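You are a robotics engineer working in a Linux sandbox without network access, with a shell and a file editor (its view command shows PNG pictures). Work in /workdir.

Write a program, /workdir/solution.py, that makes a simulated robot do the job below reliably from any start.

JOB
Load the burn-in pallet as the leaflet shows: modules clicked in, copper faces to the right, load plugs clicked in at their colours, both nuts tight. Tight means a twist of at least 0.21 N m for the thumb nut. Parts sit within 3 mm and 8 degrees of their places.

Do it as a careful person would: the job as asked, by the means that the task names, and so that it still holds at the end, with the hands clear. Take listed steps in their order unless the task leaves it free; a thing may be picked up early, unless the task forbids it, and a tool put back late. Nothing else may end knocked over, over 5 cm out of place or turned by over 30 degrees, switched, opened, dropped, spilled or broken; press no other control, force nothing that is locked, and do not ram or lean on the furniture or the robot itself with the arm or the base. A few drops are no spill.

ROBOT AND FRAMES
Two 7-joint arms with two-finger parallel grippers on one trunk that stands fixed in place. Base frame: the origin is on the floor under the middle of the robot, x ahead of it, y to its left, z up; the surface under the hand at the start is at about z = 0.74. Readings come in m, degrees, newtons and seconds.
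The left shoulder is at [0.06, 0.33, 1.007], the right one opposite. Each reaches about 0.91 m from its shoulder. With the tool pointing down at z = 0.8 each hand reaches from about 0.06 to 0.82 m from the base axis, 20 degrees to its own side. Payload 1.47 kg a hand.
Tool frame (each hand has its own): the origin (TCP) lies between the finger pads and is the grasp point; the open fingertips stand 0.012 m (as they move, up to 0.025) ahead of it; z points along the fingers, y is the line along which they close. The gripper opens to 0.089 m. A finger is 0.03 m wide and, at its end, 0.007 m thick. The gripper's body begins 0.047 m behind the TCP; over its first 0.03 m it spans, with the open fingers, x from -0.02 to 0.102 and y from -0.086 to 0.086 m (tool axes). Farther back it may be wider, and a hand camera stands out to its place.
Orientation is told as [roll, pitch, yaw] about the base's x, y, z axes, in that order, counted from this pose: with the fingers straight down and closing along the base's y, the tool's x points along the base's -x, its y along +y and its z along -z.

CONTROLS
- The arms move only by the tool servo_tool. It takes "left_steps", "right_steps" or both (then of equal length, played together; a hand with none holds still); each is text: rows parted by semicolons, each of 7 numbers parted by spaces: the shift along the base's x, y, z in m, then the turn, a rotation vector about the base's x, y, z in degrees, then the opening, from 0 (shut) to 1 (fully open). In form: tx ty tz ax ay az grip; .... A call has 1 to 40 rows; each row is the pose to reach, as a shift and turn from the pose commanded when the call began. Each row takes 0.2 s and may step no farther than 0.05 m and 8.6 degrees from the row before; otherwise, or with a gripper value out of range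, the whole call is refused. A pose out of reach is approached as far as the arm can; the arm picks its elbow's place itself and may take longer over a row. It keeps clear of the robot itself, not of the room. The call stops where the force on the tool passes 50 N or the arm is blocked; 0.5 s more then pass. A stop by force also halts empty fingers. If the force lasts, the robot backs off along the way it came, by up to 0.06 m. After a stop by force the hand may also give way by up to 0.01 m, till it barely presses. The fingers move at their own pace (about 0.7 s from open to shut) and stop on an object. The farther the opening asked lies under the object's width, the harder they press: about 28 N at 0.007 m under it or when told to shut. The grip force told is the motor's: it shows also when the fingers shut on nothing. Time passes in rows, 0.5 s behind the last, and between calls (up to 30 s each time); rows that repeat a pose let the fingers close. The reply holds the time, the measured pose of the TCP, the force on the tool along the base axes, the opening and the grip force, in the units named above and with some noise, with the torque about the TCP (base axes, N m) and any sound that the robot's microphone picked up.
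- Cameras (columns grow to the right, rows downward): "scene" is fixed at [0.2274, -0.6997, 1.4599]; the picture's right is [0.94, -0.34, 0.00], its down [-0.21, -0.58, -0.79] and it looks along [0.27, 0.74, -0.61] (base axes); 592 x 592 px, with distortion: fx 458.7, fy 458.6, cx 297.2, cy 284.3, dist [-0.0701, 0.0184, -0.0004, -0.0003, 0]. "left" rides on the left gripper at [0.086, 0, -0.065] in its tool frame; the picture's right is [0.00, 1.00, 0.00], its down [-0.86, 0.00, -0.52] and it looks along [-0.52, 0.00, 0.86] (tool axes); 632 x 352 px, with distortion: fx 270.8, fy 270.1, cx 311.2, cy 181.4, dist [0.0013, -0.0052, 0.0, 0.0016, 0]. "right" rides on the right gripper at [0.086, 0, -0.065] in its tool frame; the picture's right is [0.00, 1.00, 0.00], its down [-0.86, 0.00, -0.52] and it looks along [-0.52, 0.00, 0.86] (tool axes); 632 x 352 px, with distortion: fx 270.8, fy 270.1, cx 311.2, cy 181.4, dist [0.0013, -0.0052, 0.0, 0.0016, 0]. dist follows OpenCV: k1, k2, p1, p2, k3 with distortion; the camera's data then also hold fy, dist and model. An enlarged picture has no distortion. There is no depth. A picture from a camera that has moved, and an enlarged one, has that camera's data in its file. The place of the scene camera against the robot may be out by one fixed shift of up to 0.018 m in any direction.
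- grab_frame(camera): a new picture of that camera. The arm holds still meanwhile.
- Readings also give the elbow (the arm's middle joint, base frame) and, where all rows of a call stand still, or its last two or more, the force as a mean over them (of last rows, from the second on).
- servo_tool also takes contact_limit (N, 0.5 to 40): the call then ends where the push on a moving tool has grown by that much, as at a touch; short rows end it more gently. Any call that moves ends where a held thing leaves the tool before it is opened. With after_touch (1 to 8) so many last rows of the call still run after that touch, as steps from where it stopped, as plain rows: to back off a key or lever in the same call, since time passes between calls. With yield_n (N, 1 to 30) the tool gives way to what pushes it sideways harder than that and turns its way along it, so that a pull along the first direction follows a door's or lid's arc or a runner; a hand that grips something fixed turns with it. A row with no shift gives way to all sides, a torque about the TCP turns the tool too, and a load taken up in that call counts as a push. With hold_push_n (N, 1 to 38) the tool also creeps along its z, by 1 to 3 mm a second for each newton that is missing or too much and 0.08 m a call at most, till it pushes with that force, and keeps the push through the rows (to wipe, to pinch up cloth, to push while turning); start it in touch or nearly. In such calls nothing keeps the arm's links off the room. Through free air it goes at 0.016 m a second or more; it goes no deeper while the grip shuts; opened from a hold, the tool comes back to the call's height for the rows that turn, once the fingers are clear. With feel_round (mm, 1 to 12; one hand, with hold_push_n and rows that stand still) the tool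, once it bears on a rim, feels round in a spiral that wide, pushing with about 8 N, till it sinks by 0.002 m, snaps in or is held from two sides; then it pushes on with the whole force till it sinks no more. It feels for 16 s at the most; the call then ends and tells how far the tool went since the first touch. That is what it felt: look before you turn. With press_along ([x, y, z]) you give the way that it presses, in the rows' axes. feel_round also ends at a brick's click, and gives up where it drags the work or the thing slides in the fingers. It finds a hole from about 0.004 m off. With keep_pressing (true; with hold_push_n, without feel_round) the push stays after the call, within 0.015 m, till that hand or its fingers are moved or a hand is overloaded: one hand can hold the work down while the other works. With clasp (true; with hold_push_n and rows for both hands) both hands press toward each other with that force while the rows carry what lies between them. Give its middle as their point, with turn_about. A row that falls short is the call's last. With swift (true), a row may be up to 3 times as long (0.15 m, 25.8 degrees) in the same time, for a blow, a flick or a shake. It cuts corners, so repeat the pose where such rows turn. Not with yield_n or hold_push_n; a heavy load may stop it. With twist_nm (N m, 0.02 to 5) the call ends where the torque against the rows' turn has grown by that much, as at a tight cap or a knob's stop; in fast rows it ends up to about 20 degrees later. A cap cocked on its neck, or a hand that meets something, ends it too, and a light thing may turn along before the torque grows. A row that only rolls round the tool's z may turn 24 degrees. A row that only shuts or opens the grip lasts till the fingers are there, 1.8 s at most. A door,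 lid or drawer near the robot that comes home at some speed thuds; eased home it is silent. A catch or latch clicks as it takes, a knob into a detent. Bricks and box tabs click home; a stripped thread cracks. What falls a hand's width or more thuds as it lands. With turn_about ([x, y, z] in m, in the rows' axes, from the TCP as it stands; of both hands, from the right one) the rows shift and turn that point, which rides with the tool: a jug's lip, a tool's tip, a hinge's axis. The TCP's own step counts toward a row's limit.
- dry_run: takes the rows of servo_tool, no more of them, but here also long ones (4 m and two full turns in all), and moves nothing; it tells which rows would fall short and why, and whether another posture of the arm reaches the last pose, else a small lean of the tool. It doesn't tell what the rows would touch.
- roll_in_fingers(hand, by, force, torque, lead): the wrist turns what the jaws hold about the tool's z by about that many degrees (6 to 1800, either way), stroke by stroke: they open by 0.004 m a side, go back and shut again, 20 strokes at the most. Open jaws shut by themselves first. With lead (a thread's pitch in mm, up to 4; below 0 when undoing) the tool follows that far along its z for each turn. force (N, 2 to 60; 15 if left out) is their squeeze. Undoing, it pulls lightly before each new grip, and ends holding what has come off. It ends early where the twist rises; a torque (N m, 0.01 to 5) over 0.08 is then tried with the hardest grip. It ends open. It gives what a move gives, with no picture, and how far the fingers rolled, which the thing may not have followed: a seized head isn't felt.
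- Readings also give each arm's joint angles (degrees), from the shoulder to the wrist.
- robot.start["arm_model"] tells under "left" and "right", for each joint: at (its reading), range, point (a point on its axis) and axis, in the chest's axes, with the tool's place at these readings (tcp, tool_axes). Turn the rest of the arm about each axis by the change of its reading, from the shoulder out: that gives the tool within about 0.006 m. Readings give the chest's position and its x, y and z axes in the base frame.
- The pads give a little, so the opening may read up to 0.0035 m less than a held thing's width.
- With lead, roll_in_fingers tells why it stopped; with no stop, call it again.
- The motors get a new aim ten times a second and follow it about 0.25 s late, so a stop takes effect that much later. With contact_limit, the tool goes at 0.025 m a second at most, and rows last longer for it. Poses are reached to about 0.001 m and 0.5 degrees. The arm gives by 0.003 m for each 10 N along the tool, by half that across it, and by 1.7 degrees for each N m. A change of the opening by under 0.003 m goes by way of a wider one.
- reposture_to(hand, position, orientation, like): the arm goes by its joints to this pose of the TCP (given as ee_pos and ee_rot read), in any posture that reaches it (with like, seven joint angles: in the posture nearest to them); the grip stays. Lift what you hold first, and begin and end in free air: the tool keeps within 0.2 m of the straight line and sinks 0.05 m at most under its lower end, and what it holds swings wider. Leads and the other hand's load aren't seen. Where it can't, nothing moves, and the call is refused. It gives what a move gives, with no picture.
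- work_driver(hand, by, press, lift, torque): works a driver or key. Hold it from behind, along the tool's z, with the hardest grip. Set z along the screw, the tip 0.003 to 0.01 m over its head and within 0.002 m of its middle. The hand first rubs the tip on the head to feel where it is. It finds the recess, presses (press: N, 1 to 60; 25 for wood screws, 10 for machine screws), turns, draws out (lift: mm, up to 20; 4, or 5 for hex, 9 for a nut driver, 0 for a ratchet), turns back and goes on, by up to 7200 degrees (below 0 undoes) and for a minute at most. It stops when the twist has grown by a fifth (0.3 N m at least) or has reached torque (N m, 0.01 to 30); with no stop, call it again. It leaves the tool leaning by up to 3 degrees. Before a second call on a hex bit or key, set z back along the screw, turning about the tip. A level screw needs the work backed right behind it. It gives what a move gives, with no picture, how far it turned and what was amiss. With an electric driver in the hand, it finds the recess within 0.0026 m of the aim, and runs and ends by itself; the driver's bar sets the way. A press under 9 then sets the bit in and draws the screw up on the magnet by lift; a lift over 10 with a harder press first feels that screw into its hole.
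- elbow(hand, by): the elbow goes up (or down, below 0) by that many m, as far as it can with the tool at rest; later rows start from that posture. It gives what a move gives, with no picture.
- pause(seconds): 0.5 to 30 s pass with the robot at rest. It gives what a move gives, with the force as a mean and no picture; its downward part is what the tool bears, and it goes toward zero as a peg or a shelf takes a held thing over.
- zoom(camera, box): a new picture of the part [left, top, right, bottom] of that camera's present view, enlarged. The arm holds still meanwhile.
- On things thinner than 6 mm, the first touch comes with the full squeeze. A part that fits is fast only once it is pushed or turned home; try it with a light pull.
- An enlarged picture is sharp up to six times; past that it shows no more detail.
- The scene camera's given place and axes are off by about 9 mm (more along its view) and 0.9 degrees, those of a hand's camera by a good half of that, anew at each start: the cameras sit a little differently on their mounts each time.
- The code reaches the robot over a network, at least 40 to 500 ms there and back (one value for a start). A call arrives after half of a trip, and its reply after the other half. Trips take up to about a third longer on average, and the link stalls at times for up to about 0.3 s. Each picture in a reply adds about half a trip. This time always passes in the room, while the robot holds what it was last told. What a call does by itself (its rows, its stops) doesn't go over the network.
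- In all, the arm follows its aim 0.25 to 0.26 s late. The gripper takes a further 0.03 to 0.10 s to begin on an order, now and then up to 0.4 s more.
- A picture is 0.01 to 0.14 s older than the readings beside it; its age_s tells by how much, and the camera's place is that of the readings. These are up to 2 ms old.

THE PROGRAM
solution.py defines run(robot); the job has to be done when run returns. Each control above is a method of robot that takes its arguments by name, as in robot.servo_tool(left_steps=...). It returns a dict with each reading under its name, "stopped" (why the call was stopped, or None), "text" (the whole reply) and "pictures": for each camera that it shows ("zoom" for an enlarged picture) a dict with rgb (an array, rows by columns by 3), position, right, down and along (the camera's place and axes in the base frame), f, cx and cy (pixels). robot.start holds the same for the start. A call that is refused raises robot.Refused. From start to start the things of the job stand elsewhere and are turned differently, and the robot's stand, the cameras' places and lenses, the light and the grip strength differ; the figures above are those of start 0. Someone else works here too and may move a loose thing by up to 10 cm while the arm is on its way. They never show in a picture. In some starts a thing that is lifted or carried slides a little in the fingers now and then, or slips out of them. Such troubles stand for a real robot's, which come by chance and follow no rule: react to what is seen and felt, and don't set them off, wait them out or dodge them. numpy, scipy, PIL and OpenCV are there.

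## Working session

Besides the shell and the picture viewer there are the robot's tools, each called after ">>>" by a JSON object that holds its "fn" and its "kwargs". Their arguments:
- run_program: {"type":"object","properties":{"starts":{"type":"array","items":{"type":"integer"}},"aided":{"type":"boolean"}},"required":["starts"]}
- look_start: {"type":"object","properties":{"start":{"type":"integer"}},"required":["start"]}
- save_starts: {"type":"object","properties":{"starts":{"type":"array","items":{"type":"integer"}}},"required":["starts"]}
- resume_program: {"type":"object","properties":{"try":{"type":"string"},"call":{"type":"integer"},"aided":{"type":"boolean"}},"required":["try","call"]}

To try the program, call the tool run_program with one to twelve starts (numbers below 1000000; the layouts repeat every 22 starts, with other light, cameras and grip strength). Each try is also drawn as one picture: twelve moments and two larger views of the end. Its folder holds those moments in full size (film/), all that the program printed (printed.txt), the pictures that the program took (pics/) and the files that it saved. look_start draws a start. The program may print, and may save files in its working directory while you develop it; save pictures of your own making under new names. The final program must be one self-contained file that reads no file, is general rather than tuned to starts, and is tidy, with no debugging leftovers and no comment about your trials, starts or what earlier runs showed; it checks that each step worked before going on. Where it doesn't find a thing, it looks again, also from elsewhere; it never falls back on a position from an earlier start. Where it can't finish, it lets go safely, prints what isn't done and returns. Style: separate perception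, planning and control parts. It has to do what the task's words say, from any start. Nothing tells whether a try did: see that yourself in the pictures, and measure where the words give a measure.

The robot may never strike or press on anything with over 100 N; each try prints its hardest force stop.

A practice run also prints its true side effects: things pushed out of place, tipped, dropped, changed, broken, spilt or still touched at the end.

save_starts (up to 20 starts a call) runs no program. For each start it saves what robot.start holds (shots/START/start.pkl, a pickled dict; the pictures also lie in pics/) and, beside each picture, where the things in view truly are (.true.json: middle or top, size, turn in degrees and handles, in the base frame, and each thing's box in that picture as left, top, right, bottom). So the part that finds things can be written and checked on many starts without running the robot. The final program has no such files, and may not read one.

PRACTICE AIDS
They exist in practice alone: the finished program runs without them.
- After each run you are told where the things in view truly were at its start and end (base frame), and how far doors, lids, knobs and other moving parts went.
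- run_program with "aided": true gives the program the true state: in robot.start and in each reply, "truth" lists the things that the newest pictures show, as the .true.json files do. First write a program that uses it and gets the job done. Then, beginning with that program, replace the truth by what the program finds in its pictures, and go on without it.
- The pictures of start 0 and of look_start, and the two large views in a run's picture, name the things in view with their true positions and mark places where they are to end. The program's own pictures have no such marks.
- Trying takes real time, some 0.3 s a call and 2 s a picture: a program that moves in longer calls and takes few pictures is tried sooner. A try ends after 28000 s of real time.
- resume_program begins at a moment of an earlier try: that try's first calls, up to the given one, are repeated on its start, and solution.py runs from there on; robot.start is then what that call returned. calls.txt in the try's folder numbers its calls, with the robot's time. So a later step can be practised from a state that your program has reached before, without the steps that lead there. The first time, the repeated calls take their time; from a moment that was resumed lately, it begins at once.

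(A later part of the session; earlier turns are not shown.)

```bash
cd /workdir; ls -la . src dev; wc -l src/*; cat src/00_header.py src/10_geometry.py src/20_shapes.py
```

```text
.:
total 40
drwxr-xr-x  9 agent agent 4096 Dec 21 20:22 .
drwxr-xr-x 22 root  root  4096 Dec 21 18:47 ..
drwxr-xr-x  2 agent agent 4096 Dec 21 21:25 data
drwxr-xr-x  3 agent agent 4096 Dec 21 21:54 dev
drwxr-xr-x  2 agent agent 4096 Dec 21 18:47 pics
drwxr-xr-x 36 agent agent 4096 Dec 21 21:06 runs
drwxr-xr-x 22 agent agent 4096 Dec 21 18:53 shots
-rw-r--r--  1 agent agent 1481 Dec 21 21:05 solution.py
drwxr-xr-x  2 agent agent 4096 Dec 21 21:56 src
drwxr-xr-x  3 agent agent 4096 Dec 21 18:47 start0

dev:
total 132
drwxr-xr-x 3 agent agent 4096 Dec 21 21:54 .
drwxr-xr-x 9 agent agent 4096 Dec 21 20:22 ..
drwxr-xr-x 2 agent agent 4096 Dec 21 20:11 __pycache__
-rw-r--r-- 1 agent agent 4708 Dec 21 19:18 ba.py
-rw-r--r-- 1 agent agent 1765 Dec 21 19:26 cal22.py
-rw-r--r-- 1 agent agent 1891 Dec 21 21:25 d.py
-rw-r--r-- 1 agent agent  957 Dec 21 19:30 fit_leaf.py
-rw-r--r-- 1 agent agent 2952 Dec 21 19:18 fit_pallet.py
-rw-r--r-- 1 agent agent 3886 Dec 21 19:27 fit_parts.py
-rw-r--r-- 1 agent agent 1251 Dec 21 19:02 kintest.py
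-rw-r--r-- 1 agent agent  357 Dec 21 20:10 load.py
-rw-r--r-- 1 agent agent  309 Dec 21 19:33 m22.pkl
-rw-r--r-- 1 agent agent  973 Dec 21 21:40 maps.py
-rw-r--r-- 1 agent agent 1318 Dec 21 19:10 o1.py
-rw-r--r-- 1 agent agent  775 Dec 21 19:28 o2.py
-rw-r--r-- 1 agent agent  374 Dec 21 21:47 p1.py
-rw-r--r-- 1 agent agent 1557 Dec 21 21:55 p2.py
-rw-r--r-- 1 agent agent  960 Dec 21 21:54 p3.py
-rw-r--r-- 1 agent agent 4621 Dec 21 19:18 shapes_dev.py
-rw-r--r-- 1 agent agent  781 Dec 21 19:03 sheet.py
-rw-r--r-- 1 agent agent  290 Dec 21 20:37 sheet2.py
-rw-r--r-- 1 agent agent 1948 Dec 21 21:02 survey_run.py
-rw-r--r-- 1 agent agent  963 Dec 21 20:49 t1.py
-rw-r--r-- 1 agent agent 2037 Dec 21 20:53 t2.py
-rw-r--r-- 1 agent agent  949 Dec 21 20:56 t3.py
-rw-r--r-- 1 agent agent  641 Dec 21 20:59 t4.py
-rw-r--r-- 1 agent agent 1691 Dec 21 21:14 t5.py
-rw-r--r-- 1 agent agent  539 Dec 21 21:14 t6.py
-rw-r--r-- 1 agent agent  818 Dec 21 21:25 t7.py
-rw-r--r-- 1 agent agent 6406 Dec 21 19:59 xlib.py

src:
total 116
drwxr-xr-x 2 agent agent  4096 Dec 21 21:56 .
drwxr-xr-x 9 agent agent  4096 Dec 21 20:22 ..
-rw-r--r-- 1 agent agent   681 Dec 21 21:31 00_header.py
-rw-r--r-- 1 agent agent  3767 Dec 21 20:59 10_geometry.py
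-rw-r--r-- 1 agent agent  5312 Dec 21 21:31 20_shapes.py
-rw-r--r-- 1 agent agent  6431 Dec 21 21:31 21_things.py
-rw-r--r-- 1 agent agent  3487 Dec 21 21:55 22_kinds.py
-rw-r--r-- 1 agent agent   867 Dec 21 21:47 23_fittings.py
-rw-r--r-- 1 agent agent  5222 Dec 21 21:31 30_views.py
-rw-r--r-- 1 agent agent  6743 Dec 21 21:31 32_fit.py
-rw-r--r-- 1 agent agent  9785 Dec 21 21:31 34_detect.py
-rw-r--r-- 1 agent agent  8183 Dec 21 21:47 36_bench.py
-rw-r--r-- 1 agent agent  5126 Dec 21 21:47 40_kinematics.py
-rw-r--r-- 1 agent agent  5643 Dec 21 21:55 42_grasps.py
-rw-r--r-- 1 agent agent 14323 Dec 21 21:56 44_plans.py
-rw-r--r-- 1 agent agent  4538 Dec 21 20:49 50_arm.py
   17 src/00_header.py
  108 src/10_geometry.py
   94 src/20_shapes.py
  142 src/21_things.py
   81 src/22_kinds.py
   26 src/23_fittings.py
  121 src/30_views.py
  125 src/32_fit.py
  183 src/34_detect.py
  137 src/36_bench.py
  101 src/40_kinematics.py
  115 src/42_grasps.py
  276 src/44_plans.py
  116 src/50_arm.py
 1642 total
"""Load the burn-in pallet as its leaflet shows.

The hand cameras survey the bench and are calibrated on the pallet. Every part is then found by
its edges, carried with a grasp that is checked for reach and clearance, measured again in the
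fingers, and put in its place: modules, heat sinks, load plugs, sleeves, locking bar, thumb nuts.

The file has five parts: geometry, models, perception, planning, control.
"""
import itertools
from dataclasses import dataclass, field
from functools import cached_property, lru_cache

import cv2
import numpy as np
from scipy import fft, ndimage
from scipy.optimize import linear_sum_assignment
from scipy.spatial.transform import Rotation
# =============================================================================
# Geometry
# =============================================================================

X_AXIS, Y_AXIS, Z_AXIS = np.eye(3)
MM = 1e-3


def unit(v):
    v = np.asarray(v, float)
    return v / np.maximum(np.linalg.norm(v, axis=-1, keepdims=True), 1e-12)


def dot(a, b):
    return np.einsum("...i,...i->...", a, b)


def ring(count):
    """Level unit vectors all the way round."""
    angles = 2 * np.pi * np.arange(count) / count
    return np.column_stack([np.cos(angles), np.sin(angles), np.zeros(count)])


def corners_of(low, high):
    return np.array(list(itertools.product(*zip(low, high))), float)


def turn(axis, degrees):
    """Rotation matrix about an axis."""
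    return Rotation.from_rotvec(unit(axis) * np.radians(degrees)).as_matrix()


def rotation_vector(matrix):
    return Rotation.from_matrix(matrix).as_rotvec(degrees=True)


def wrap(degrees):
    return (degrees + 180.0) % 360.0 - 180.0


class Pose:
    """A rigid transform: rotation R, then shift p."""

    def __init__(self, p=(0.0, 0.0, 0.0), R=None):
        self.p = np.array(p, float)
        self.R = np.eye(3) if R is None else np.array(R, float)

    def __mul__(self, other):
        return Pose(self.R @ other.p + self.p, self.R @ other.R)

    def __call__(self, points):
        return np.asarray(points, float) @ self.R.T + self.p

    def inverse(self):
        return Pose(-self.R.T @ self.p, self.R.T)

    def shifted(self, shift):
        return Pose(self.p + shift, self.R)

    def raised(self, height):
        return self.shifted(height * Z_AXIS)

    def turned(self, rotation, about=None):
        """This pose after a rotation in the parent frame about a point (its own origin by default)."""
        about = self.p if about is None else about
        return Pose(about + rotation @ (self.p - about), rotation @ self.R)

    def nudged(self, twist):
        """This pose after a small shift and turn (radians) about its origin, in the parent frame."""
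        return self.turned(Rotation.from_rotvec(twist[3:]).as_matrix()).shifted(twist[:3])

    def toward(self, other, share):
        """The pose that lies a share of the way to another."""
        twist = np.hstack([other.p - self.p, np.radians(rotation_vector(other.R @ self.R.T))])
        return self.nudged(share * twist)

    def gap(self, other):
        """Distance and angle in degrees to another pose."""
        return np.linalg.norm(self.p - other.p), np.linalg.norm(rotation_vector(other.R @ self.R.T))

    @property
    def yaw(self):
        return np.degrees(np.arctan2(self.R[1, 0], self.R[0, 0]))


def flat_pose(x, y, z, yaw=0.0):
    return Pose((x, y, z), turn(Z_AXIS, yaw))


def evenly_spaced(path, shift, degrees):
    """Poses along a path, after its first, no farther apart than a shift and a turn; corners are kept."""
    poses = []
    for a, b in zip(path, path[1:]):
        distance, angle = a.gap(b)
        count = max(1, int(np.ceil(max(distance / shift, angle / degrees))))
        poses += [a.toward(b, (k + 1) / count) for k in range(count)]
    return poses


def hidden_by_boxes(points, eye, boxes):
    """Which points are hidden from the eye by axis-aligned boxes (an array of low and high corners)."""
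    enter, leave = np.zeros((len(boxes), len(points))), np.ones((len(boxes), len(points)))
    for k in range(3 if len(boxes) else 0):
        ray = eye[k] - points[:, k]
        slope = 1.0 / np.where(np.abs(ray) < 1e-9, 1e-9, ray)
        a, b = (boxes[:, 0, k, None] - points[:, k]) * slope, (boxes[:, 1, k, None] - points[:, k]) * slope
        enter, leave = np.maximum(enter, np.minimum(a, b)), np.minimum(leave, np.maximum(a, b))
    return (enter < leave).any(axis=0)
# =============================================================================
# Models: how things look, and the room they take
# =============================================================================

BRIGHTER, DARKER = 1, -1


class Shape:
    """What a thing looks like: solid boxes, points along its edges, and spots of known colour.

    Sizes are given in mm and kept in m. Each edge point has a tangent, a direction across the
    edge, the normals of the two faces that meet there, a rounding radius, and a contrast: whether
    it gets brighter or darker across the edge, or 0 if that depends on the light. Faint edges help
    a fit where they show, and are not missed where they don't.
    """

    def __init__(self, spacing):
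        self.spacing, self.creases = spacing, True
        self.edges, self.solids, self.spots, self.tones = [], [], [], []

    def _add(self, points, tangents, across, face_a, face_b, contrast, radius=0.0, faint=False):
        n = len(points)
        vectors = [np.broadcast_to(v, (n, 3)) for v in (np.asarray(points) * MM, tangents, across, face_a, face_b)]
        self.edges.append(np.hstack(vectors + [np.tile((contrast, radius * MM, faint), (n, 1))]))

    def line(self, a, b, across, face_a, face_b=None, contrast=0, radius=0.0):
        a, b = np.array(a, float), np.array(b, float)
        n = max(1, round(np.linalg.norm(b - a) / self.spacing))
        points = a + np.outer((np.arange(n) + 0.5) / n, b - a)
        self._add(points, unit(b - a), across, face_a, face_a if face_b is None else face_b, contrast, radius)

    def rectangle(self, centre, half_x, half_y, contrast=0):
        """The outline of a patch that faces up."""
        u, v = half_x * X_AXIS, half_y * Y_AXIS
        for out, along in ((u, v), (-u, v), (v, u), (-v, u)):
            self.line(centre + out - along, centre + out + along, unit(out), Z_AXIS, contrast=contrast)

    def circle(self, centre, radius, face=Z_AXIS, contrast=0, rim=False, faint=False):
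        """A level disc or hole, or with rim the edge of a cylinder's end."""
        out = ring(max(8, int(2 * np.pi * radius / self.spacing)))
        self._add(centre + radius * out, np.cross(face, out), out, face, out if rim else face, contrast, faint=faint)

    def rod(self, x, y, low, high, radius, contrast=0):
        """The two outlines of an upright cylinder's side."""
        for side in (1, -1):
            self.line((x, y, low), (x, y, high), np.zeros(3), np.zeros(3), contrast=contrast, radius=side * radius)

    def solid(self, a, b):
        self.solids.append((np.minimum(a, b) * MM + 0.15 * MM, np.maximum(a, b) * MM - 0.15 * MM))

    def box(self, low, high, radius, creases=True):
        """A solid box with rounded edges; without creases they show only as outlines."""
        self.creases = creases
        self.solid(np.add(low, 0.6 * radius), np.subtract(high, 0.6 * radius))
        ends = np.array([np.add(low, radius), np.subtract(high, radius)], float)
        for (i, j), side_i, side_j in itertools.product(((0, 1), (1, 2), (2, 0)), (0, 1), (0, 1)):
            face_i, face_j = np.eye(3)[i] * (2 * side_i - 1), np.eye(3)[j] * (2 * side_j - 1)
            a, b = ends.copy()
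            a[i] = b[i] = ends[side_i, i]
            a[j] = b[j] = ends[side_j, j]
            self.line(a, b, unit(face_i + face_j), face_i, face_j, radius=radius)

    def paint(self, tone, faces, points):
        points = np.array(list(points), float)
        self.spots.append(np.hstack([points * MM, np.broadcast_to(faces, points.shape)]))
        self.tones += [tone] * len(points)

    def finish(self):
        self.edges, self.spots = np.vstack(self.edges), np.vstack(self.spots or [np.zeros((0, 6))])
        self.solids, self.tones = np.array(self.solids), np.array(self.tones)
        self.radius = np.linalg.norm(self.edges[:, :3], axis=1).max()
        return self

    def edges_from(self, eye):
        """The edge points that an eye (in the shape's frame) sees: points, tangents, across, contrast, faint."""
        points, tangents, across, face_a, face_b = np.split(self.edges[:, :15], 5, axis=1)
        contrast, radius, faint = self.edges[:, 15:].T
        sight = unit(eye - points)
        a, b = dot(sight, face_a), dot(sight, face_b)
        is_rod, is_crease = ~face_a.any(axis=1), (np.minimum(a, b) > 0) & (dot(face_a, face_b) < 0.5) & (contrast == 0)
        outline = unit(np.cross(tangents, sight))
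        outline *= np.sign(np.where(is_rod, radius, dot(outline, across)))[:, None]
        across = np.where(((radius != 0) & ~is_crease)[:, None], outline, across)
        points = points + np.abs(radius)[:, None] * across
        keep = (is_rod | (np.maximum(a, b) > 0.15)) & (np.abs(dot(sight, tangents)) < 0.96)
        keep &= ~is_crease | (self.creases & (np.minimum(a, b) > 0.15))
        keep[keep] = ~hidden_by_boxes(points[keep], eye, self.solids)
        return points[keep], tangents[keep], across[keep], contrast[keep], (is_crease | (faint > 0))[keep]

    def spots_from(self, eye):
        """The coloured spots that an eye sees well, and their tones."""
        points, faces = np.split(self.spots, 2, axis=1)
        keep = (dot(unit(eye - points), faces) > 0.25) & ~hidden_by_boxes(points, eye, self.solids)
        return points[keep], self.tones[keep]
```

```bash
cd /workdir; cat src/21_things.py src/22_kinds.py src/23_fittings.py
```

```text
SIDES = (-1, 1)
COLOURS = ("blue", "red", "orange", "yellow", "white")
SLOT_X, STUD_X, ROW_Y, SOCKET_Y, LABEL_Y = (-104, -52, 0, 52, 104), (-150, 150), 25, -58, -76
BOARD_TOP, STUD_TOP, PIN_X = 14, 106, (-9.5, 9.5)
RACK_Y, RACK_TOP = (-76, -38, 0, 38, 76), 21
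grid = itertools.product


def pallet_shape():
    shape = Shape(3.0)
    shape.solid((-170, -85, 0), (170, 85, BOARD_TOP))
    shape.rectangle((0, 0, BOARD_TOP), 168.8, 83.9)
    shape.paint("green", Z_AXIS, grid((-135, 135), (-60, -30, 0, 60), [BOARD_TOP]))
    for x, y in grid((-160, 160), (-75, 75)):
        shape.circle((x, y, 14.9), 2.8, contrast=DARKER)
    for x in STUD_X:
        shape.rod(x, ROW_Y, 24, 84, 3.85)
        shape.circle((x, ROW_Y, STUD_TOP), 3.0)
    for x in SLOT_X:
        shape.solid((x - 18, SOCKET_Y - 10, BOARD_TOP), (x + 18, SOCKET_Y + 10, 29.7))
        shape.rectangle((x, SOCKET_Y, 29.7), 18.0, 10.0)
        shape.rectangle((x, LABEL_Y, BOARD_TOP), 18.15, 6.15)
        for pin in PIN_X:
            shape.circle((x + pin, SOCKET_Y, 29.7), 2.15, contrast=BRIGHTER)
        for side in SIDES:
            floor, end = x + side * 13.6, ROW_Y + side * 48.9
            shape.line((floor, ROW_Y - 20, 17.5), (floor, ROW_Y + 20, 17.5), side * X_AXIS, Z_AXIS, contrast=DARKER)
            shape.line((x - 12, end, 33.7), (x + 12, end, 33.7), side * Y_AXIS, Z_AXIS, contrast=DARKER)
            shape.solid((x - 13.9, end, BOARD_TOP), (x + 13.9, end - side * 3, 33.7))
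            for out in SIDES:
                wall, start = x + out * 13.9, ROW_Y + side * 21
                shape.line((wall, start, 33.7), (wall, end, 33.7), out * X_AXIS, Z_AXIS, contrast=DARKER)
                shape.solid((wall, start, BOARD_TOP), (wall - out * 3, end, 33.7))
    return shape.finish()


def rack_shape():
    shape = Shape(3.0)
    shape.solid((-20, -92, 0), (20, 92, RACK_TOP))
    shape.rectangle((0, 0, RACK_TOP), 20, 92, DARKER)
    shape.paint("plug", Z_AXIS, grid((-17, 17), (-88, -57, -19, 19, 57, 88), [RACK_TOP]))
    for x, y in grid(PIN_X, RACK_Y):
        shape.circle((x, y, RACK_TOP), 3.0, contrast=BRIGHTER, faint=True)
    return shape.finish()


def module_shape():
    shape = Shape(2.5)
    shape.box((-10, -45, 0), (10, 45, 42), radius=1.0, creases=False)
    shape.line((-7.6, -41, 42), (-7.6, 41, 42), -X_AXIS, Z_AXIS, contrast=DARKER)
    shape.line((7.6, -41, 42), (7.6, 30, 42), X_AXIS, Z_AXIS, contrast=DARKER)
    shape.line((-7.6, -41.2, 42), (7.6, -41.2, 42), -Y_AXIS, Z_AXIS, contrast=DARKER)
    shape.line((-7.6, 41.2, 42), (3, 41.2, 42), Y_AXIS, Z_AXIS, contrast=DARKER)
    shape.paint("white", Z_AXIS, grid((-5.5, 5.5), (-37, 6, 12), [42]))
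    shape.paint("copper", X_AXIS, grid([10], (-30, -15, 0, 15), (14, 28)))
    shape.paint("black", -X_AXIS, grid([-10], (-34, -30, 30, 34), (14, 28)))
    for side in SIDES:
        shape.paint("black", side * Y_AXIS, grid([-2], [side * 45], (14, 28)))
    return shape.finish()


def sink_shape():
    shape = Shape(2.5)
    shape.solid((-13, -20, 34), (13, 20, 38))
    for side in SIDES:
        shape.solid((side * 10.8, -20, 0), (side * 13, 20, 38))
        shape.line((-10.8, side * 20.4, 34), (10.8, side * 20.4, 34), -Z_AXIS, side * Y_AXIS)
        for end in SIDES:
            x, y, inner, face = side * 19, end * 20.4, side * 10.8, end * Y_AXIS
            shape.line((x, y, 0), (x, y, 54), side * X_AXIS, face, side * X_AXIS)
            shape.line((inner, y, 3), (inner, y, 34), -side * X_AXIS, face)
            shape.line((inner, y, 0), (x, y, 0), -Z_AXIS, face, -Z_AXIS)
        shape.line((side * 10.8, -20, 0), (side * 10.8, 20, 0), -side * X_AXIS, -Z_AXIS)
    for y in 6.5 * np.arange(-3, 4):
        shape.solid((-19, y - 0.9, 38), (19, y + 0.9, 54))
        for side in SIDES:
            x, flank = side * 19, y + side * 0.9
            shape.solid((side * 13, y - 0.9, 0), (x, y + 0.9, 38))
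            shape.line((-19, flank, 54), (19, flank, 54), side * Y_AXIS, Z_AXIS, side * Y_AXIS, DARKER)
            shape.line((x, y - 0.9, 54), (x, y + 0.9, 54), side * X_AXIS, Z_AXIS)
    return shape.finish()


def plug_shape():
    shape = Shape(2.0)
    shape.box((-16, -8, 0), (16, 8, 28), radius=1.5)
    shape.paint("plug", Z_AXIS, grid((-10, -3, 3, 10), (-3, 3), [28]))
    for side in SIDES:
        shape.paint("plug", side * Y_AXIS, grid((-11, -4, 4, 11), [side * 8], (4, 9)))
        shape.paint("plug", side * X_AXIS, grid([side * 16], [0], (8, 20)))
    for x in PIN_X:
        shape.rod(x, 0, -12, 0, 1.8)
        shape.line((x - 0.5, 0, -14), (x + 0.5, 0, -14), -Z_AXIS, Y_AXIS, -Y_AXIS)
    return shape.finish()


def sleeve_shape():
    shape = Shape(2.0)
    shape.rod(0, 0, 1, 65, 11.0, BRIGHTER)
    for x, y in ((4.2, 10.1), (7.7, 7.7), (10.1, 4.2)):
        shape.solid((-x, -y, 0), (x, y, 66))
    for z, face in ((0, -Z_AXIS), (66, Z_AXIS)):
        shape.circle((0, 0, z), 11.0, face, rim=True)
        shape.circle((0, 0, z), 4.8, face, BRIGHTER, faint=True)
        shape.paint("black", face, ring(8) * 8 + (0, 0, z))
    for z in (12, 33, 54):
        shape.paint("black", ring(8), ring(8) * 11 + (0, 0, z))
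    return shape.finish()


def nut_shape():
    shape = Shape(2.0)
    shape.rod(0, 0, 7, 17, 15.0)
    shape.solid((-10, -10, 0), (10, 10, 18))
    shape.circle((0, 0, 18), 14.6, rim=True)
    shape.circle((0, 0, 18), 4.4, contrast=BRIGHTER)
    shape.paint("grey", Z_AXIS, ring(8) * 9.5 + (0, 0, 18))
    return shape.finish()


def bar_shape():
    shape = Shape(4.0)
    shape.box((-165, -14, 0), (165, 14, 12), radius=0.5)
    for z, face in ((0, -Z_AXIS), (12, Z_AXIS)):
        shape.paint("blue", face, grid(np.linspace(-135, 135, 10), [0], [z]))
        for x in STUD_X:
            shape.circle((x, 0, z), 4.5, face)
    return shape.finish()


def fingertip(width):
    """How far the fingertips stand ahead of the TCP at an opening."""
    return 0.012 + np.sqrt(0.055 ** 2 - (width / 2 - 0.009) ** 2) - 0.04204


def finger_boxes(width):
    """Pads, ribs, pivots and links of both fingers in the tool frame."""
    pieces = [(15.5, 0, 7, -39, 0), (8, 7, 13.5, -40, -9), (14, 5, 19, -52, -38),
              (7, 12, 30, -60, -45), (7, 24, 42, -68, -52), (7, 36, 57, -77, -60)]
    boxes = np.array([((-x, inner, back), (x, outer, front)) for x, inner, outer, back, front in pieces]) * MM
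    boxes += (0, width / 2, fingertip(width))
    return np.vstack([boxes, np.sort(boxes * (1, -1, 1), axis=1)])
HALF_TURN = turn(Z_AXIS, 180)
UPRIGHT, INVERTED = np.eye(3), turn(Y_AXIS, 180)
X_UP, X_DOWN, Y_UP, Y_DOWN = turn(Y_AXIS, -90), turn(Y_AXIS, 90), turn(X_AXIS, 90), turn(X_AXIS, -90)


@dataclass(eq=False)
class Kind:
    """A kind of thing: its looks, its box in mm, the ways it can lie (the usual one first), and the
    turns about its middle that leave it as it is."""
    name: str
    shape: Shape
    low: tuple
    high: tuple
    rests: tuple = (UPRIGHT,)
    twins: tuple = (UPRIGHT, HALF_TURN)
    is_round: bool = False

    @cached_property
    def corners(self):
        if self.is_round:
            return np.vstack([ring(16) * self.high[0] + z * Z_AXIS for z in (self.low[2], self.high[2])]) * MM
        return corners_of(self.low, self.high) * MM

    @cached_property
    def middle(self):
        return self.corners.mean(axis=0)

    @cached_property
    def pieces(self):
        """The corners of convex pieces that together hold the thing."""
        if self is not PALLET:
            return [self.corners]
        studs = [np.vstack([ring(8) * 4 + (x, ROW_Y, z) for z in (0, STUD_TOP)]) * MM for x in STUD_X]
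        floors = [corners_of((x - 14, ROW_Y - 49, 0), (x + 14, ROW_Y + 49, 18)) * MM for x in SLOT_X]
        return studs + floors + [corners_of(*box) for box in self.shape.solids]

    def resting(self, rest, x, y, floor, yaw):
        """Its pose when it lies on a floor with its middle over a point."""
        R = turn(Z_AXIS, yaw) @ rest
        return Pose((x, y, floor) - (R @ self.middle) * (1, 1, 0) - (self.corners @ R[2]).min() * Z_AXIS, R)

    def twin_poses(self, pose):
        """All the poses that look like this one."""
        spins = [turn(Z_AXIS, spin) for spin in range(0, 360, 15 if self.is_round else 360)]
        return [pose * Pose().turned(spin @ twin, self.middle) for twin in self.twins for spin in spins]


PALLET = Kind("pallet", pallet_shape(), (-170, -85, 0), (170, 85, BOARD_TOP), twins=(UPRIGHT,))
RACK = Kind("rack", rack_shape(), (-20, -92, 0), (20, 92, RACK_TOP))
MODULE = Kind("power module", module_shape(), (-10, -45, 0), (10, 45, 42),
              (UPRIGHT, X_UP, X_DOWN, INVERTED, Y_UP, Y_DOWN), twins=(UPRIGHT,))
SINK = Kind("heat sink", sink_shape(), (-19, -20.4, 0), (19, 20.4, 54), (UPRIGHT, X_UP, Y_UP, INVERTED))
PLUG = Kind("load plug", plug_shape(), (-16, -8, -14), (16, 8, 28), (Y_UP, X_UP, INVERTED))
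SLEEVE = Kind("sleeve", sleeve_shape(), (-11, -11, 0), (11, 11, 66), (UPRIGHT, X_UP), (UPRIGHT, INVERTED), True)
BAR = Kind("locking bar", bar_shape(), (-165, -14, 0), (165, 14, 12))
NUT = Kind("thumb nut", nut_shape(), (-15, -15, 0), (15, 15, 18), (UPRIGHT,), (UPRIGHT,), True)
PARTS = {MODULE: 5, SINK: 5, PLUG: 5, SLEEVE: 2, BAR: 1, NUT: 2}


@dataclass(eq=False)
class Thing:
    """A thing on the bench. Its holder is the pallet or rack that it sits in."""
    kind: Kind
    pose: Pose
    colour: str = ""
    holder: "Thing" = None

    def __str__(self):
        return f"{self.colour} {self.kind.name}".strip()

    @property
    def middle(self):
        return self.pose(self.kind.middle)

    def overlaps(self, other):
        for a, b in ((self, other), (other, self)):
            core = b.pose.inverse()(a.pose(a.kind.middle + np.linspace(0, 0.8, 5)[:, None, None]
                                           * (a.kind.corners - a.kind.middle))) / MM
            if ((core > b.kind.low) & (core < b.kind.high)).all(axis=-1).any():
                return True
        return False


@dataclass(frozen=True)
class Fitting:
    """How a kind of part goes in: its seats (mm, on the pallet), the way from the first touch to the
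    seat (mm), the most that the tool may be tilted, the push (N), and whether it clicks."""
    xs: tuple
    y: float
    z: float
    entry: float
    tilt: float
    push: float
    clicks: bool = False

    def seat(self, x):
        return Pose(np.array([x, self.y, self.z]) * MM)


FITTINGS = {
    MODULE: Fitting(SLOT_X, ROW_Y, 18, entry=16, tilt=30, push=20, clicks=True),
    SINK: Fitting(SLOT_X, ROW_Y, 26, entry=34, tilt=30, push=8),
    PLUG: Fitting(SLOT_X, SOCKET_Y, 30, entry=14, tilt=66, push=12, clicks=True),
    SLEEVE: Fitting(STUD_X, ROW_Y, 14, entry=92, tilt=30, push=8),
    BAR: Fitting((0,), ROW_Y, 80, entry=26, tilt=20, push=8),
    NUT: Fitting(STUD_X, ROW_Y, 92, entry=14, tilt=0, push=6),
}
```

```bash
cd /workdir; cat src/30_views.py src/32_fit.py
```

```text
# =============================================================================
# Perception: pictures
# =============================================================================

NOMINAL_CAMERA = Pose((0.08625, 0.0, -0.0641), [(0, -0.8558, -0.5173), (1, 0, 0), (0, -0.5173, 0.8558)])
BENCH_TINT = np.array([0.84, 1.0, 1.14])

# Ranges of hue (degrees), saturation, and brightness against the picture's median.
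TONES = {
    "black": ((-20, 340), (0.0, 1.0), (0.0, 0.38)),
    "white": ((-20, 340), (0.0, 0.13), (0.8, 9.0)),
    "grey": ((-20, 340), (0.0, 0.17), (0.35, 9.0)),
    "bench": ((180, 235), (0.12, 0.42), (0.4, 9.0)),
    "copper": ((8, 40), (0.3, 1.0), (0.2, 0.95)),
    "green": ((115, 175), (0.35, 1.0), (0.25, 9.0)),
    "blue": ((205, 240), (0.48, 1.0), (0.25, 9.0)),
    "red": ((-20, 10), (0.35, 1.0), (0.25, 9.0)),
    "orange": ((10, 35), (0.4, 1.0), (0.3, 9.0)),
    "yellow": ((35, 70), (0.4, 1.0), (0.3, 9.0)),
}


def has_tone(hsv, tone):
    if tone == "plug":
        return np.any([has_tone(hsv, colour) for colour in (*COLOURS, "grey")], axis=0)
    low, high = np.transpose(TONES[tone])
    return ((hsv >= low) & (hsv <= high)).all(axis=-1)


@dataclass
class Camera:
    """What has been learned about a hand's camera: its mount, its arm's offset, its colour cast."""
    mount: Pose = field(default_factory=Pose)
    shift: np.ndarray = field(default_factory=lambda: np.zeros(3))
    gains: np.ndarray = field(default_factory=lambda: np.ones(3))


class View:
    """One undistorted picture from a hand's camera."""

    def __init__(self, picture, camera, width):
        self.rgb, self.camera, self.width = picture["rgb"], camera, width
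        self.f, self.centre = picture["f"], np.array([picture["cx"], picture["cy"]])
        self.size = np.array(self.rgb.shape[1::-1])
        u, _, v = np.linalg.svd(np.column_stack([picture[axis] for axis in ("right", "down", "along")]))
        self.told = Pose(picture["position"], u @ v)

    @property
    def pose(self):
        return self.told.shifted(self.camera.shift) * self.camera.mount

    @property
    def tool(self):
        return self.told.shifted(self.camera.shift) * NOMINAL_CAMERA.inverse()

    @cached_property
    def level(self):
        return max(np.median(self.rgb[..., 1][self.clear]), 1.0)

    def project(self, points):
        """Pixels and depths of points."""
        local = self.pose.inverse()(points)
        depth = np.maximum(local[..., 2], 1e-3)
        return self.centre + self.f * local[..., :2] / depth[..., None], depth

    def lift(self, pixels, height):
        """The points at a height that pixels show."""
        rays = np.insert((pixels - self.centre) / self.f, 2, 1.0, axis=-1) @ self.pose.R.T
        return self.pose.p + rays * ((height - self.pose.p[2]) / np.minimum(rays[..., 2:], -0.05))

    def sees(self, points, covers=()):
        """Which points lie in the picture, hidden neither by the fingers nor by the covers (pose, boxes)."""
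        pixels, _ = self.project(points)
        seen = ((pixels > 3) & (pixels < self.size - 4)).all(axis=1)
        for pose, boxes in ((self.tool, finger_boxes(self.width)), *covers):
            inverse = pose.inverse()
            seen[seen] = ~hidden_by_boxes(inverse(points[seen]), inverse(self.pose.p), boxes)
        return seen

    def sample(self, image, pixels):
        return cv2.remap(image, np.float32(pixels), None, cv2.INTER_LINEAR, borderMode=cv2.BORDER_REPLICATE)

    def balanced(self, rgb):
        """Colours of this picture as hue, saturation and brightness, free of cast and exposure."""
        hsv = cv2.cvtColor(np.float32(rgb * self.camera.gains / self.level), cv2.COLOR_RGB2HSV)
        hsv[..., 0] = (hsv[..., 0] + 20) % 360 - 20
        return hsv

    @property
    def hsv(self):
        return self.balanced(cv2.GaussianBlur(self.rgb, None, 1.0))

    def colours_at(self, points):
        return self.balanced(self.sample(self.rgb, self.project(points)[0][None]))[0]

    @cached_property
    def clear(self):
        """A mask of the pixels that look down past the fingers."""
        across, down = ((np.arange(count) - centre) / self.f for count, centre in zip(self.size, self.centre))
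        rise = self.pose.R[2]
        mask = np.uint8(rise[0] * across + rise[1] * down[:, None] + rise[2] < -0.2)
        for low, high in finger_boxes(self.width):
            pixels, _ = self.project(self.tool(corners_of(low - 0.002, high + 0.002)))
            cv2.fillConvexPoly(mask, cv2.convexHull(np.int32(pixels)), 0)
        return mask > 0


def balance_white(views):
    """Learn a camera's colour cast from pictures that show mostly bench."""
    pixels = np.vstack([view.rgb[view.clear][::17] for view in views]) + 1.0
    tints = pixels / pixels[:, 1:2]
    tint = np.median(tints, axis=0)
    for _ in range(3):
        tint = np.median(tints[np.abs(tints - tint).max(axis=1) < 0.06], axis=0)
    views[0].camera.gains = BENCH_TINT / tint


def viewing_pose(target, distance, yaw, tilt):
    """The tool pose from which the camera faces a point."""
    camera = Pose(R=tool_rotation(yaw, tilt)) * NOMINAL_CAMERA
    return Pose(target - distance * camera.R[:, 2] - camera.p, tool_rotation(yaw, tilt))
# =============================================================================
# Perception: fitting shapes to edges
# =============================================================================

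EDGE_STEP = 0.5
WEAK_EDGE = 3.0


def slack(shift, degrees, axes=np.eye(3)):
    """How far a pose may be off along and about three axes, as six twists."""
    return np.diag(np.hstack([shift, np.radians(degrees)])) @ np.kron(np.eye(2), axes.T)


class EdgeScan:
    """The edges that a picture shows on short lines across the edges of a shape.

    Each row belongs to one visible point of the shape: where on its line edges peak (offsets, m) and
    how clearly (weights), and how the point moves along the line with a twist of shape or camera.
    """

    def __init__(self, shape, pose, view, reach, covers):
        camera = view.pose
        points, tangents, across, contrast, faint = shape.edges_from(pose.inverse()(camera.p))
        seen = view.sees(pose(points), covers)
        self.count = seen.sum()
        if not self.count:
            return
        points, self.faint = pose(points[seen]), faint[seen]
        normals = unit(np.cross(tangents[seen] @ pose.R.T, points - camera.p))
        normals *= np.where(dot(normals, across[seen] @ pose.R.T) < 0, -1.0, 1.0)[:, None]
        self.motion = np.hstack([normals, np.cross(points - pose.p, normals),
                                 -normals @ camera.R, -np.cross(points - camera.p, normals) @ camera.R])
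        pixels, depth = view.project(points)
        in_picture = normals @ camera.R[:, :2]
        self.pixel = depth / view.f * np.linalg.norm(in_picture, axis=1)
        self.noise = np.hypot(0.6 * self.pixel, 0.4 * MM)
        self.reach = np.maximum(reach, 1.6 * self.pixel)
        self._find_peaks(view, pixels, unit(in_picture), contrast[seen, None])

    def _find_peaks(self, view, pixels, normals, contrast):
        half = int(np.median(self.reach / self.pixel) / EDGE_STEP) + 6
        steps = EDGE_STEP * np.arange(-half, half + 1)
        lines, sideways = pixels[:, None] + steps[:, None] * normals[:, None], normals[:, None, ::-1] * (-1, 1)
        profile = sum(np.float32(view.sample(view.rgb, lines + k * sideways)) for k in (-1, 0, 1)) / 3
        slope = ndimage.gaussian_filter1d(profile, 0.8 / EDGE_STEP, axis=1, order=1) / EDGE_STEP
        strength = np.where(contrast != 0, np.maximum(contrast * slope.mean(axis=2), 0), np.sqrt(dot(slope, slope) / 3))
        before, here, after = strength[:, :-2], strength[:, 1:-1], strength[:, 2:]
        between = np.clip(0.5 * (before - after) / np.minimum(before - 2 * here + after, -1e-6), -1, 1)
        self.offsets = (steps[1:-1] + EDGE_STEP * between) * self.pixel[:, None]
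        self.weights = ((here > before) & (here >= after)) * here ** 2 / (here ** 2 + WEAK_EDGE ** 2)

    def nearest(self, spread):
        """For each point the offset and weight of the clearest edge, allowing for its distance."""
        merit = self.weights * np.exp(-0.5 * (self.offsets / spread[:, None]) ** 2)
        best = (np.arange(self.count), merit.argmax(axis=1))
        return self.offsets[best], self.weights[best], merit[best]

    def votes(self, twists):
        """How many points would lie on an edge after each twist of the shape."""
        spread = self.noise / self.pixel / EDGE_STEP
        field = ndimage.gaussian_filter1d(self.weights, np.median(spread), axis=1) * np.median(spread)
        steps = (self.motion[:, :6] / (self.pixel[:, None] * EDGE_STEP)) @ twists.T + field.shape[1] / 2
        return np.take_along_axis(field, np.clip(steps.astype(int), 0, field.shape[1] - 1), axis=1).sum(axis=0)


def scan_edges(shape, pose, views, reach, covers):
    return [scan for scan in (EdgeScan(shape, pose, view, reach, covers) for view in views) if scan.count]


def search_shape(shape, pose, views, freedom, covers=()):
    """Try every pose within a freedom of up to three ways, in steps of about 1 mm, and keep the best."""
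    ways = freedom[freedom.any(axis=1)]
    travel = np.linalg.norm(ways[:, :3], axis=1) + np.linalg.norm(ways[:, 3:], axis=1) * shape.radius
    shares = np.array(list(grid(*(np.linspace(-1, 1, 2 * min(int(t / MM), 10) + 3) for t in travel))))
    scans = scan_edges(shape, pose, views, np.linalg.norm(travel), covers)
    votes = sum(scan.votes(shares @ ways) for scan in scans) * (1 - 0.02 * dot(shares, shares))
    return pose.nudged(shares[np.argmax(votes)] @ ways) if scans else pose


def fit_shape(shape, pose, views, freedom, reaches=(2, 1.5, 1), covers=(), mount_freedom=None):
    """Move a shape until its edges lie on those of the pictures, looking less far (mm) at each pass.

    With a mount freedom, the mount of the views' camera is corrected as well.
    """
    twists = np.zeros((12, 12))
    twists[:6, :6], twists[6:, 6:] = freedom, 0 if mount_freedom is None else mount_freedom
    moved = np.zeros(12)
    for reach in np.array(reaches) * MM:
        scans = scan_edges(shape, pose, views, reach, covers)
        if not scans:
            break
        error, weight, _ = np.hstack([scan.nearest(0.7 * scan.reach) for scan in scans])
        noise, scale = np.hstack([(scan.noise, 0.3 * scan.reach) for scan in scans])
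        jacobian, step = np.vstack([scan.motion for scan in scans]) @ twists.T, np.zeros(12)
        for _ in range(6):
            weighted = jacobian.T * (weight / noise ** 2 / (1 + ((error - jacobian @ step) / scale) ** 2))
            step = np.linalg.solve(weighted @ jacobian + np.eye(12), weighted @ error - moved)
        moved += step
        pose = pose.nudged((step @ twists)[:6])
        if mount_freedom is not None:
            views[0].camera.mount = views[0].camera.mount * Pose().nudged((step @ twists)[6:])
    return pose


def edge_support(shape, pose, views, covers=()):
    """The share of a shape's visible edges that the pictures bear out."""
    hits = [scan.nearest(scan.noise)[2][~scan.faint] for scan in scan_edges(shape, pose, views, 1.0 * MM, covers)]
    return sum(map(np.sum, hits)) / max(sum(map(len, hits)), 20)


def tone_support(shape, pose, views, covers=()):
    """The share of a shape's visible spots that have their colour."""
    good, total = 1.0, 1.0
    for view in views:
        points, tones = shape.spots_from(pose.inverse()(view.pose.p))
        seen = view.sees(pose(points), covers)
        if seen.any():
            hsv, tones = view.colours_at(pose(points[seen])), tones[seen]
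            good += sum(has_tone(hsv[tones == tone], tone).sum() for tone in set(tones))
            total += seen.sum()
    return good / total


def likeness(shape, pose, views, covers=()):
    return edge_support(shape, pose, views, covers) * tone_support(shape, pose, views, covers)
```

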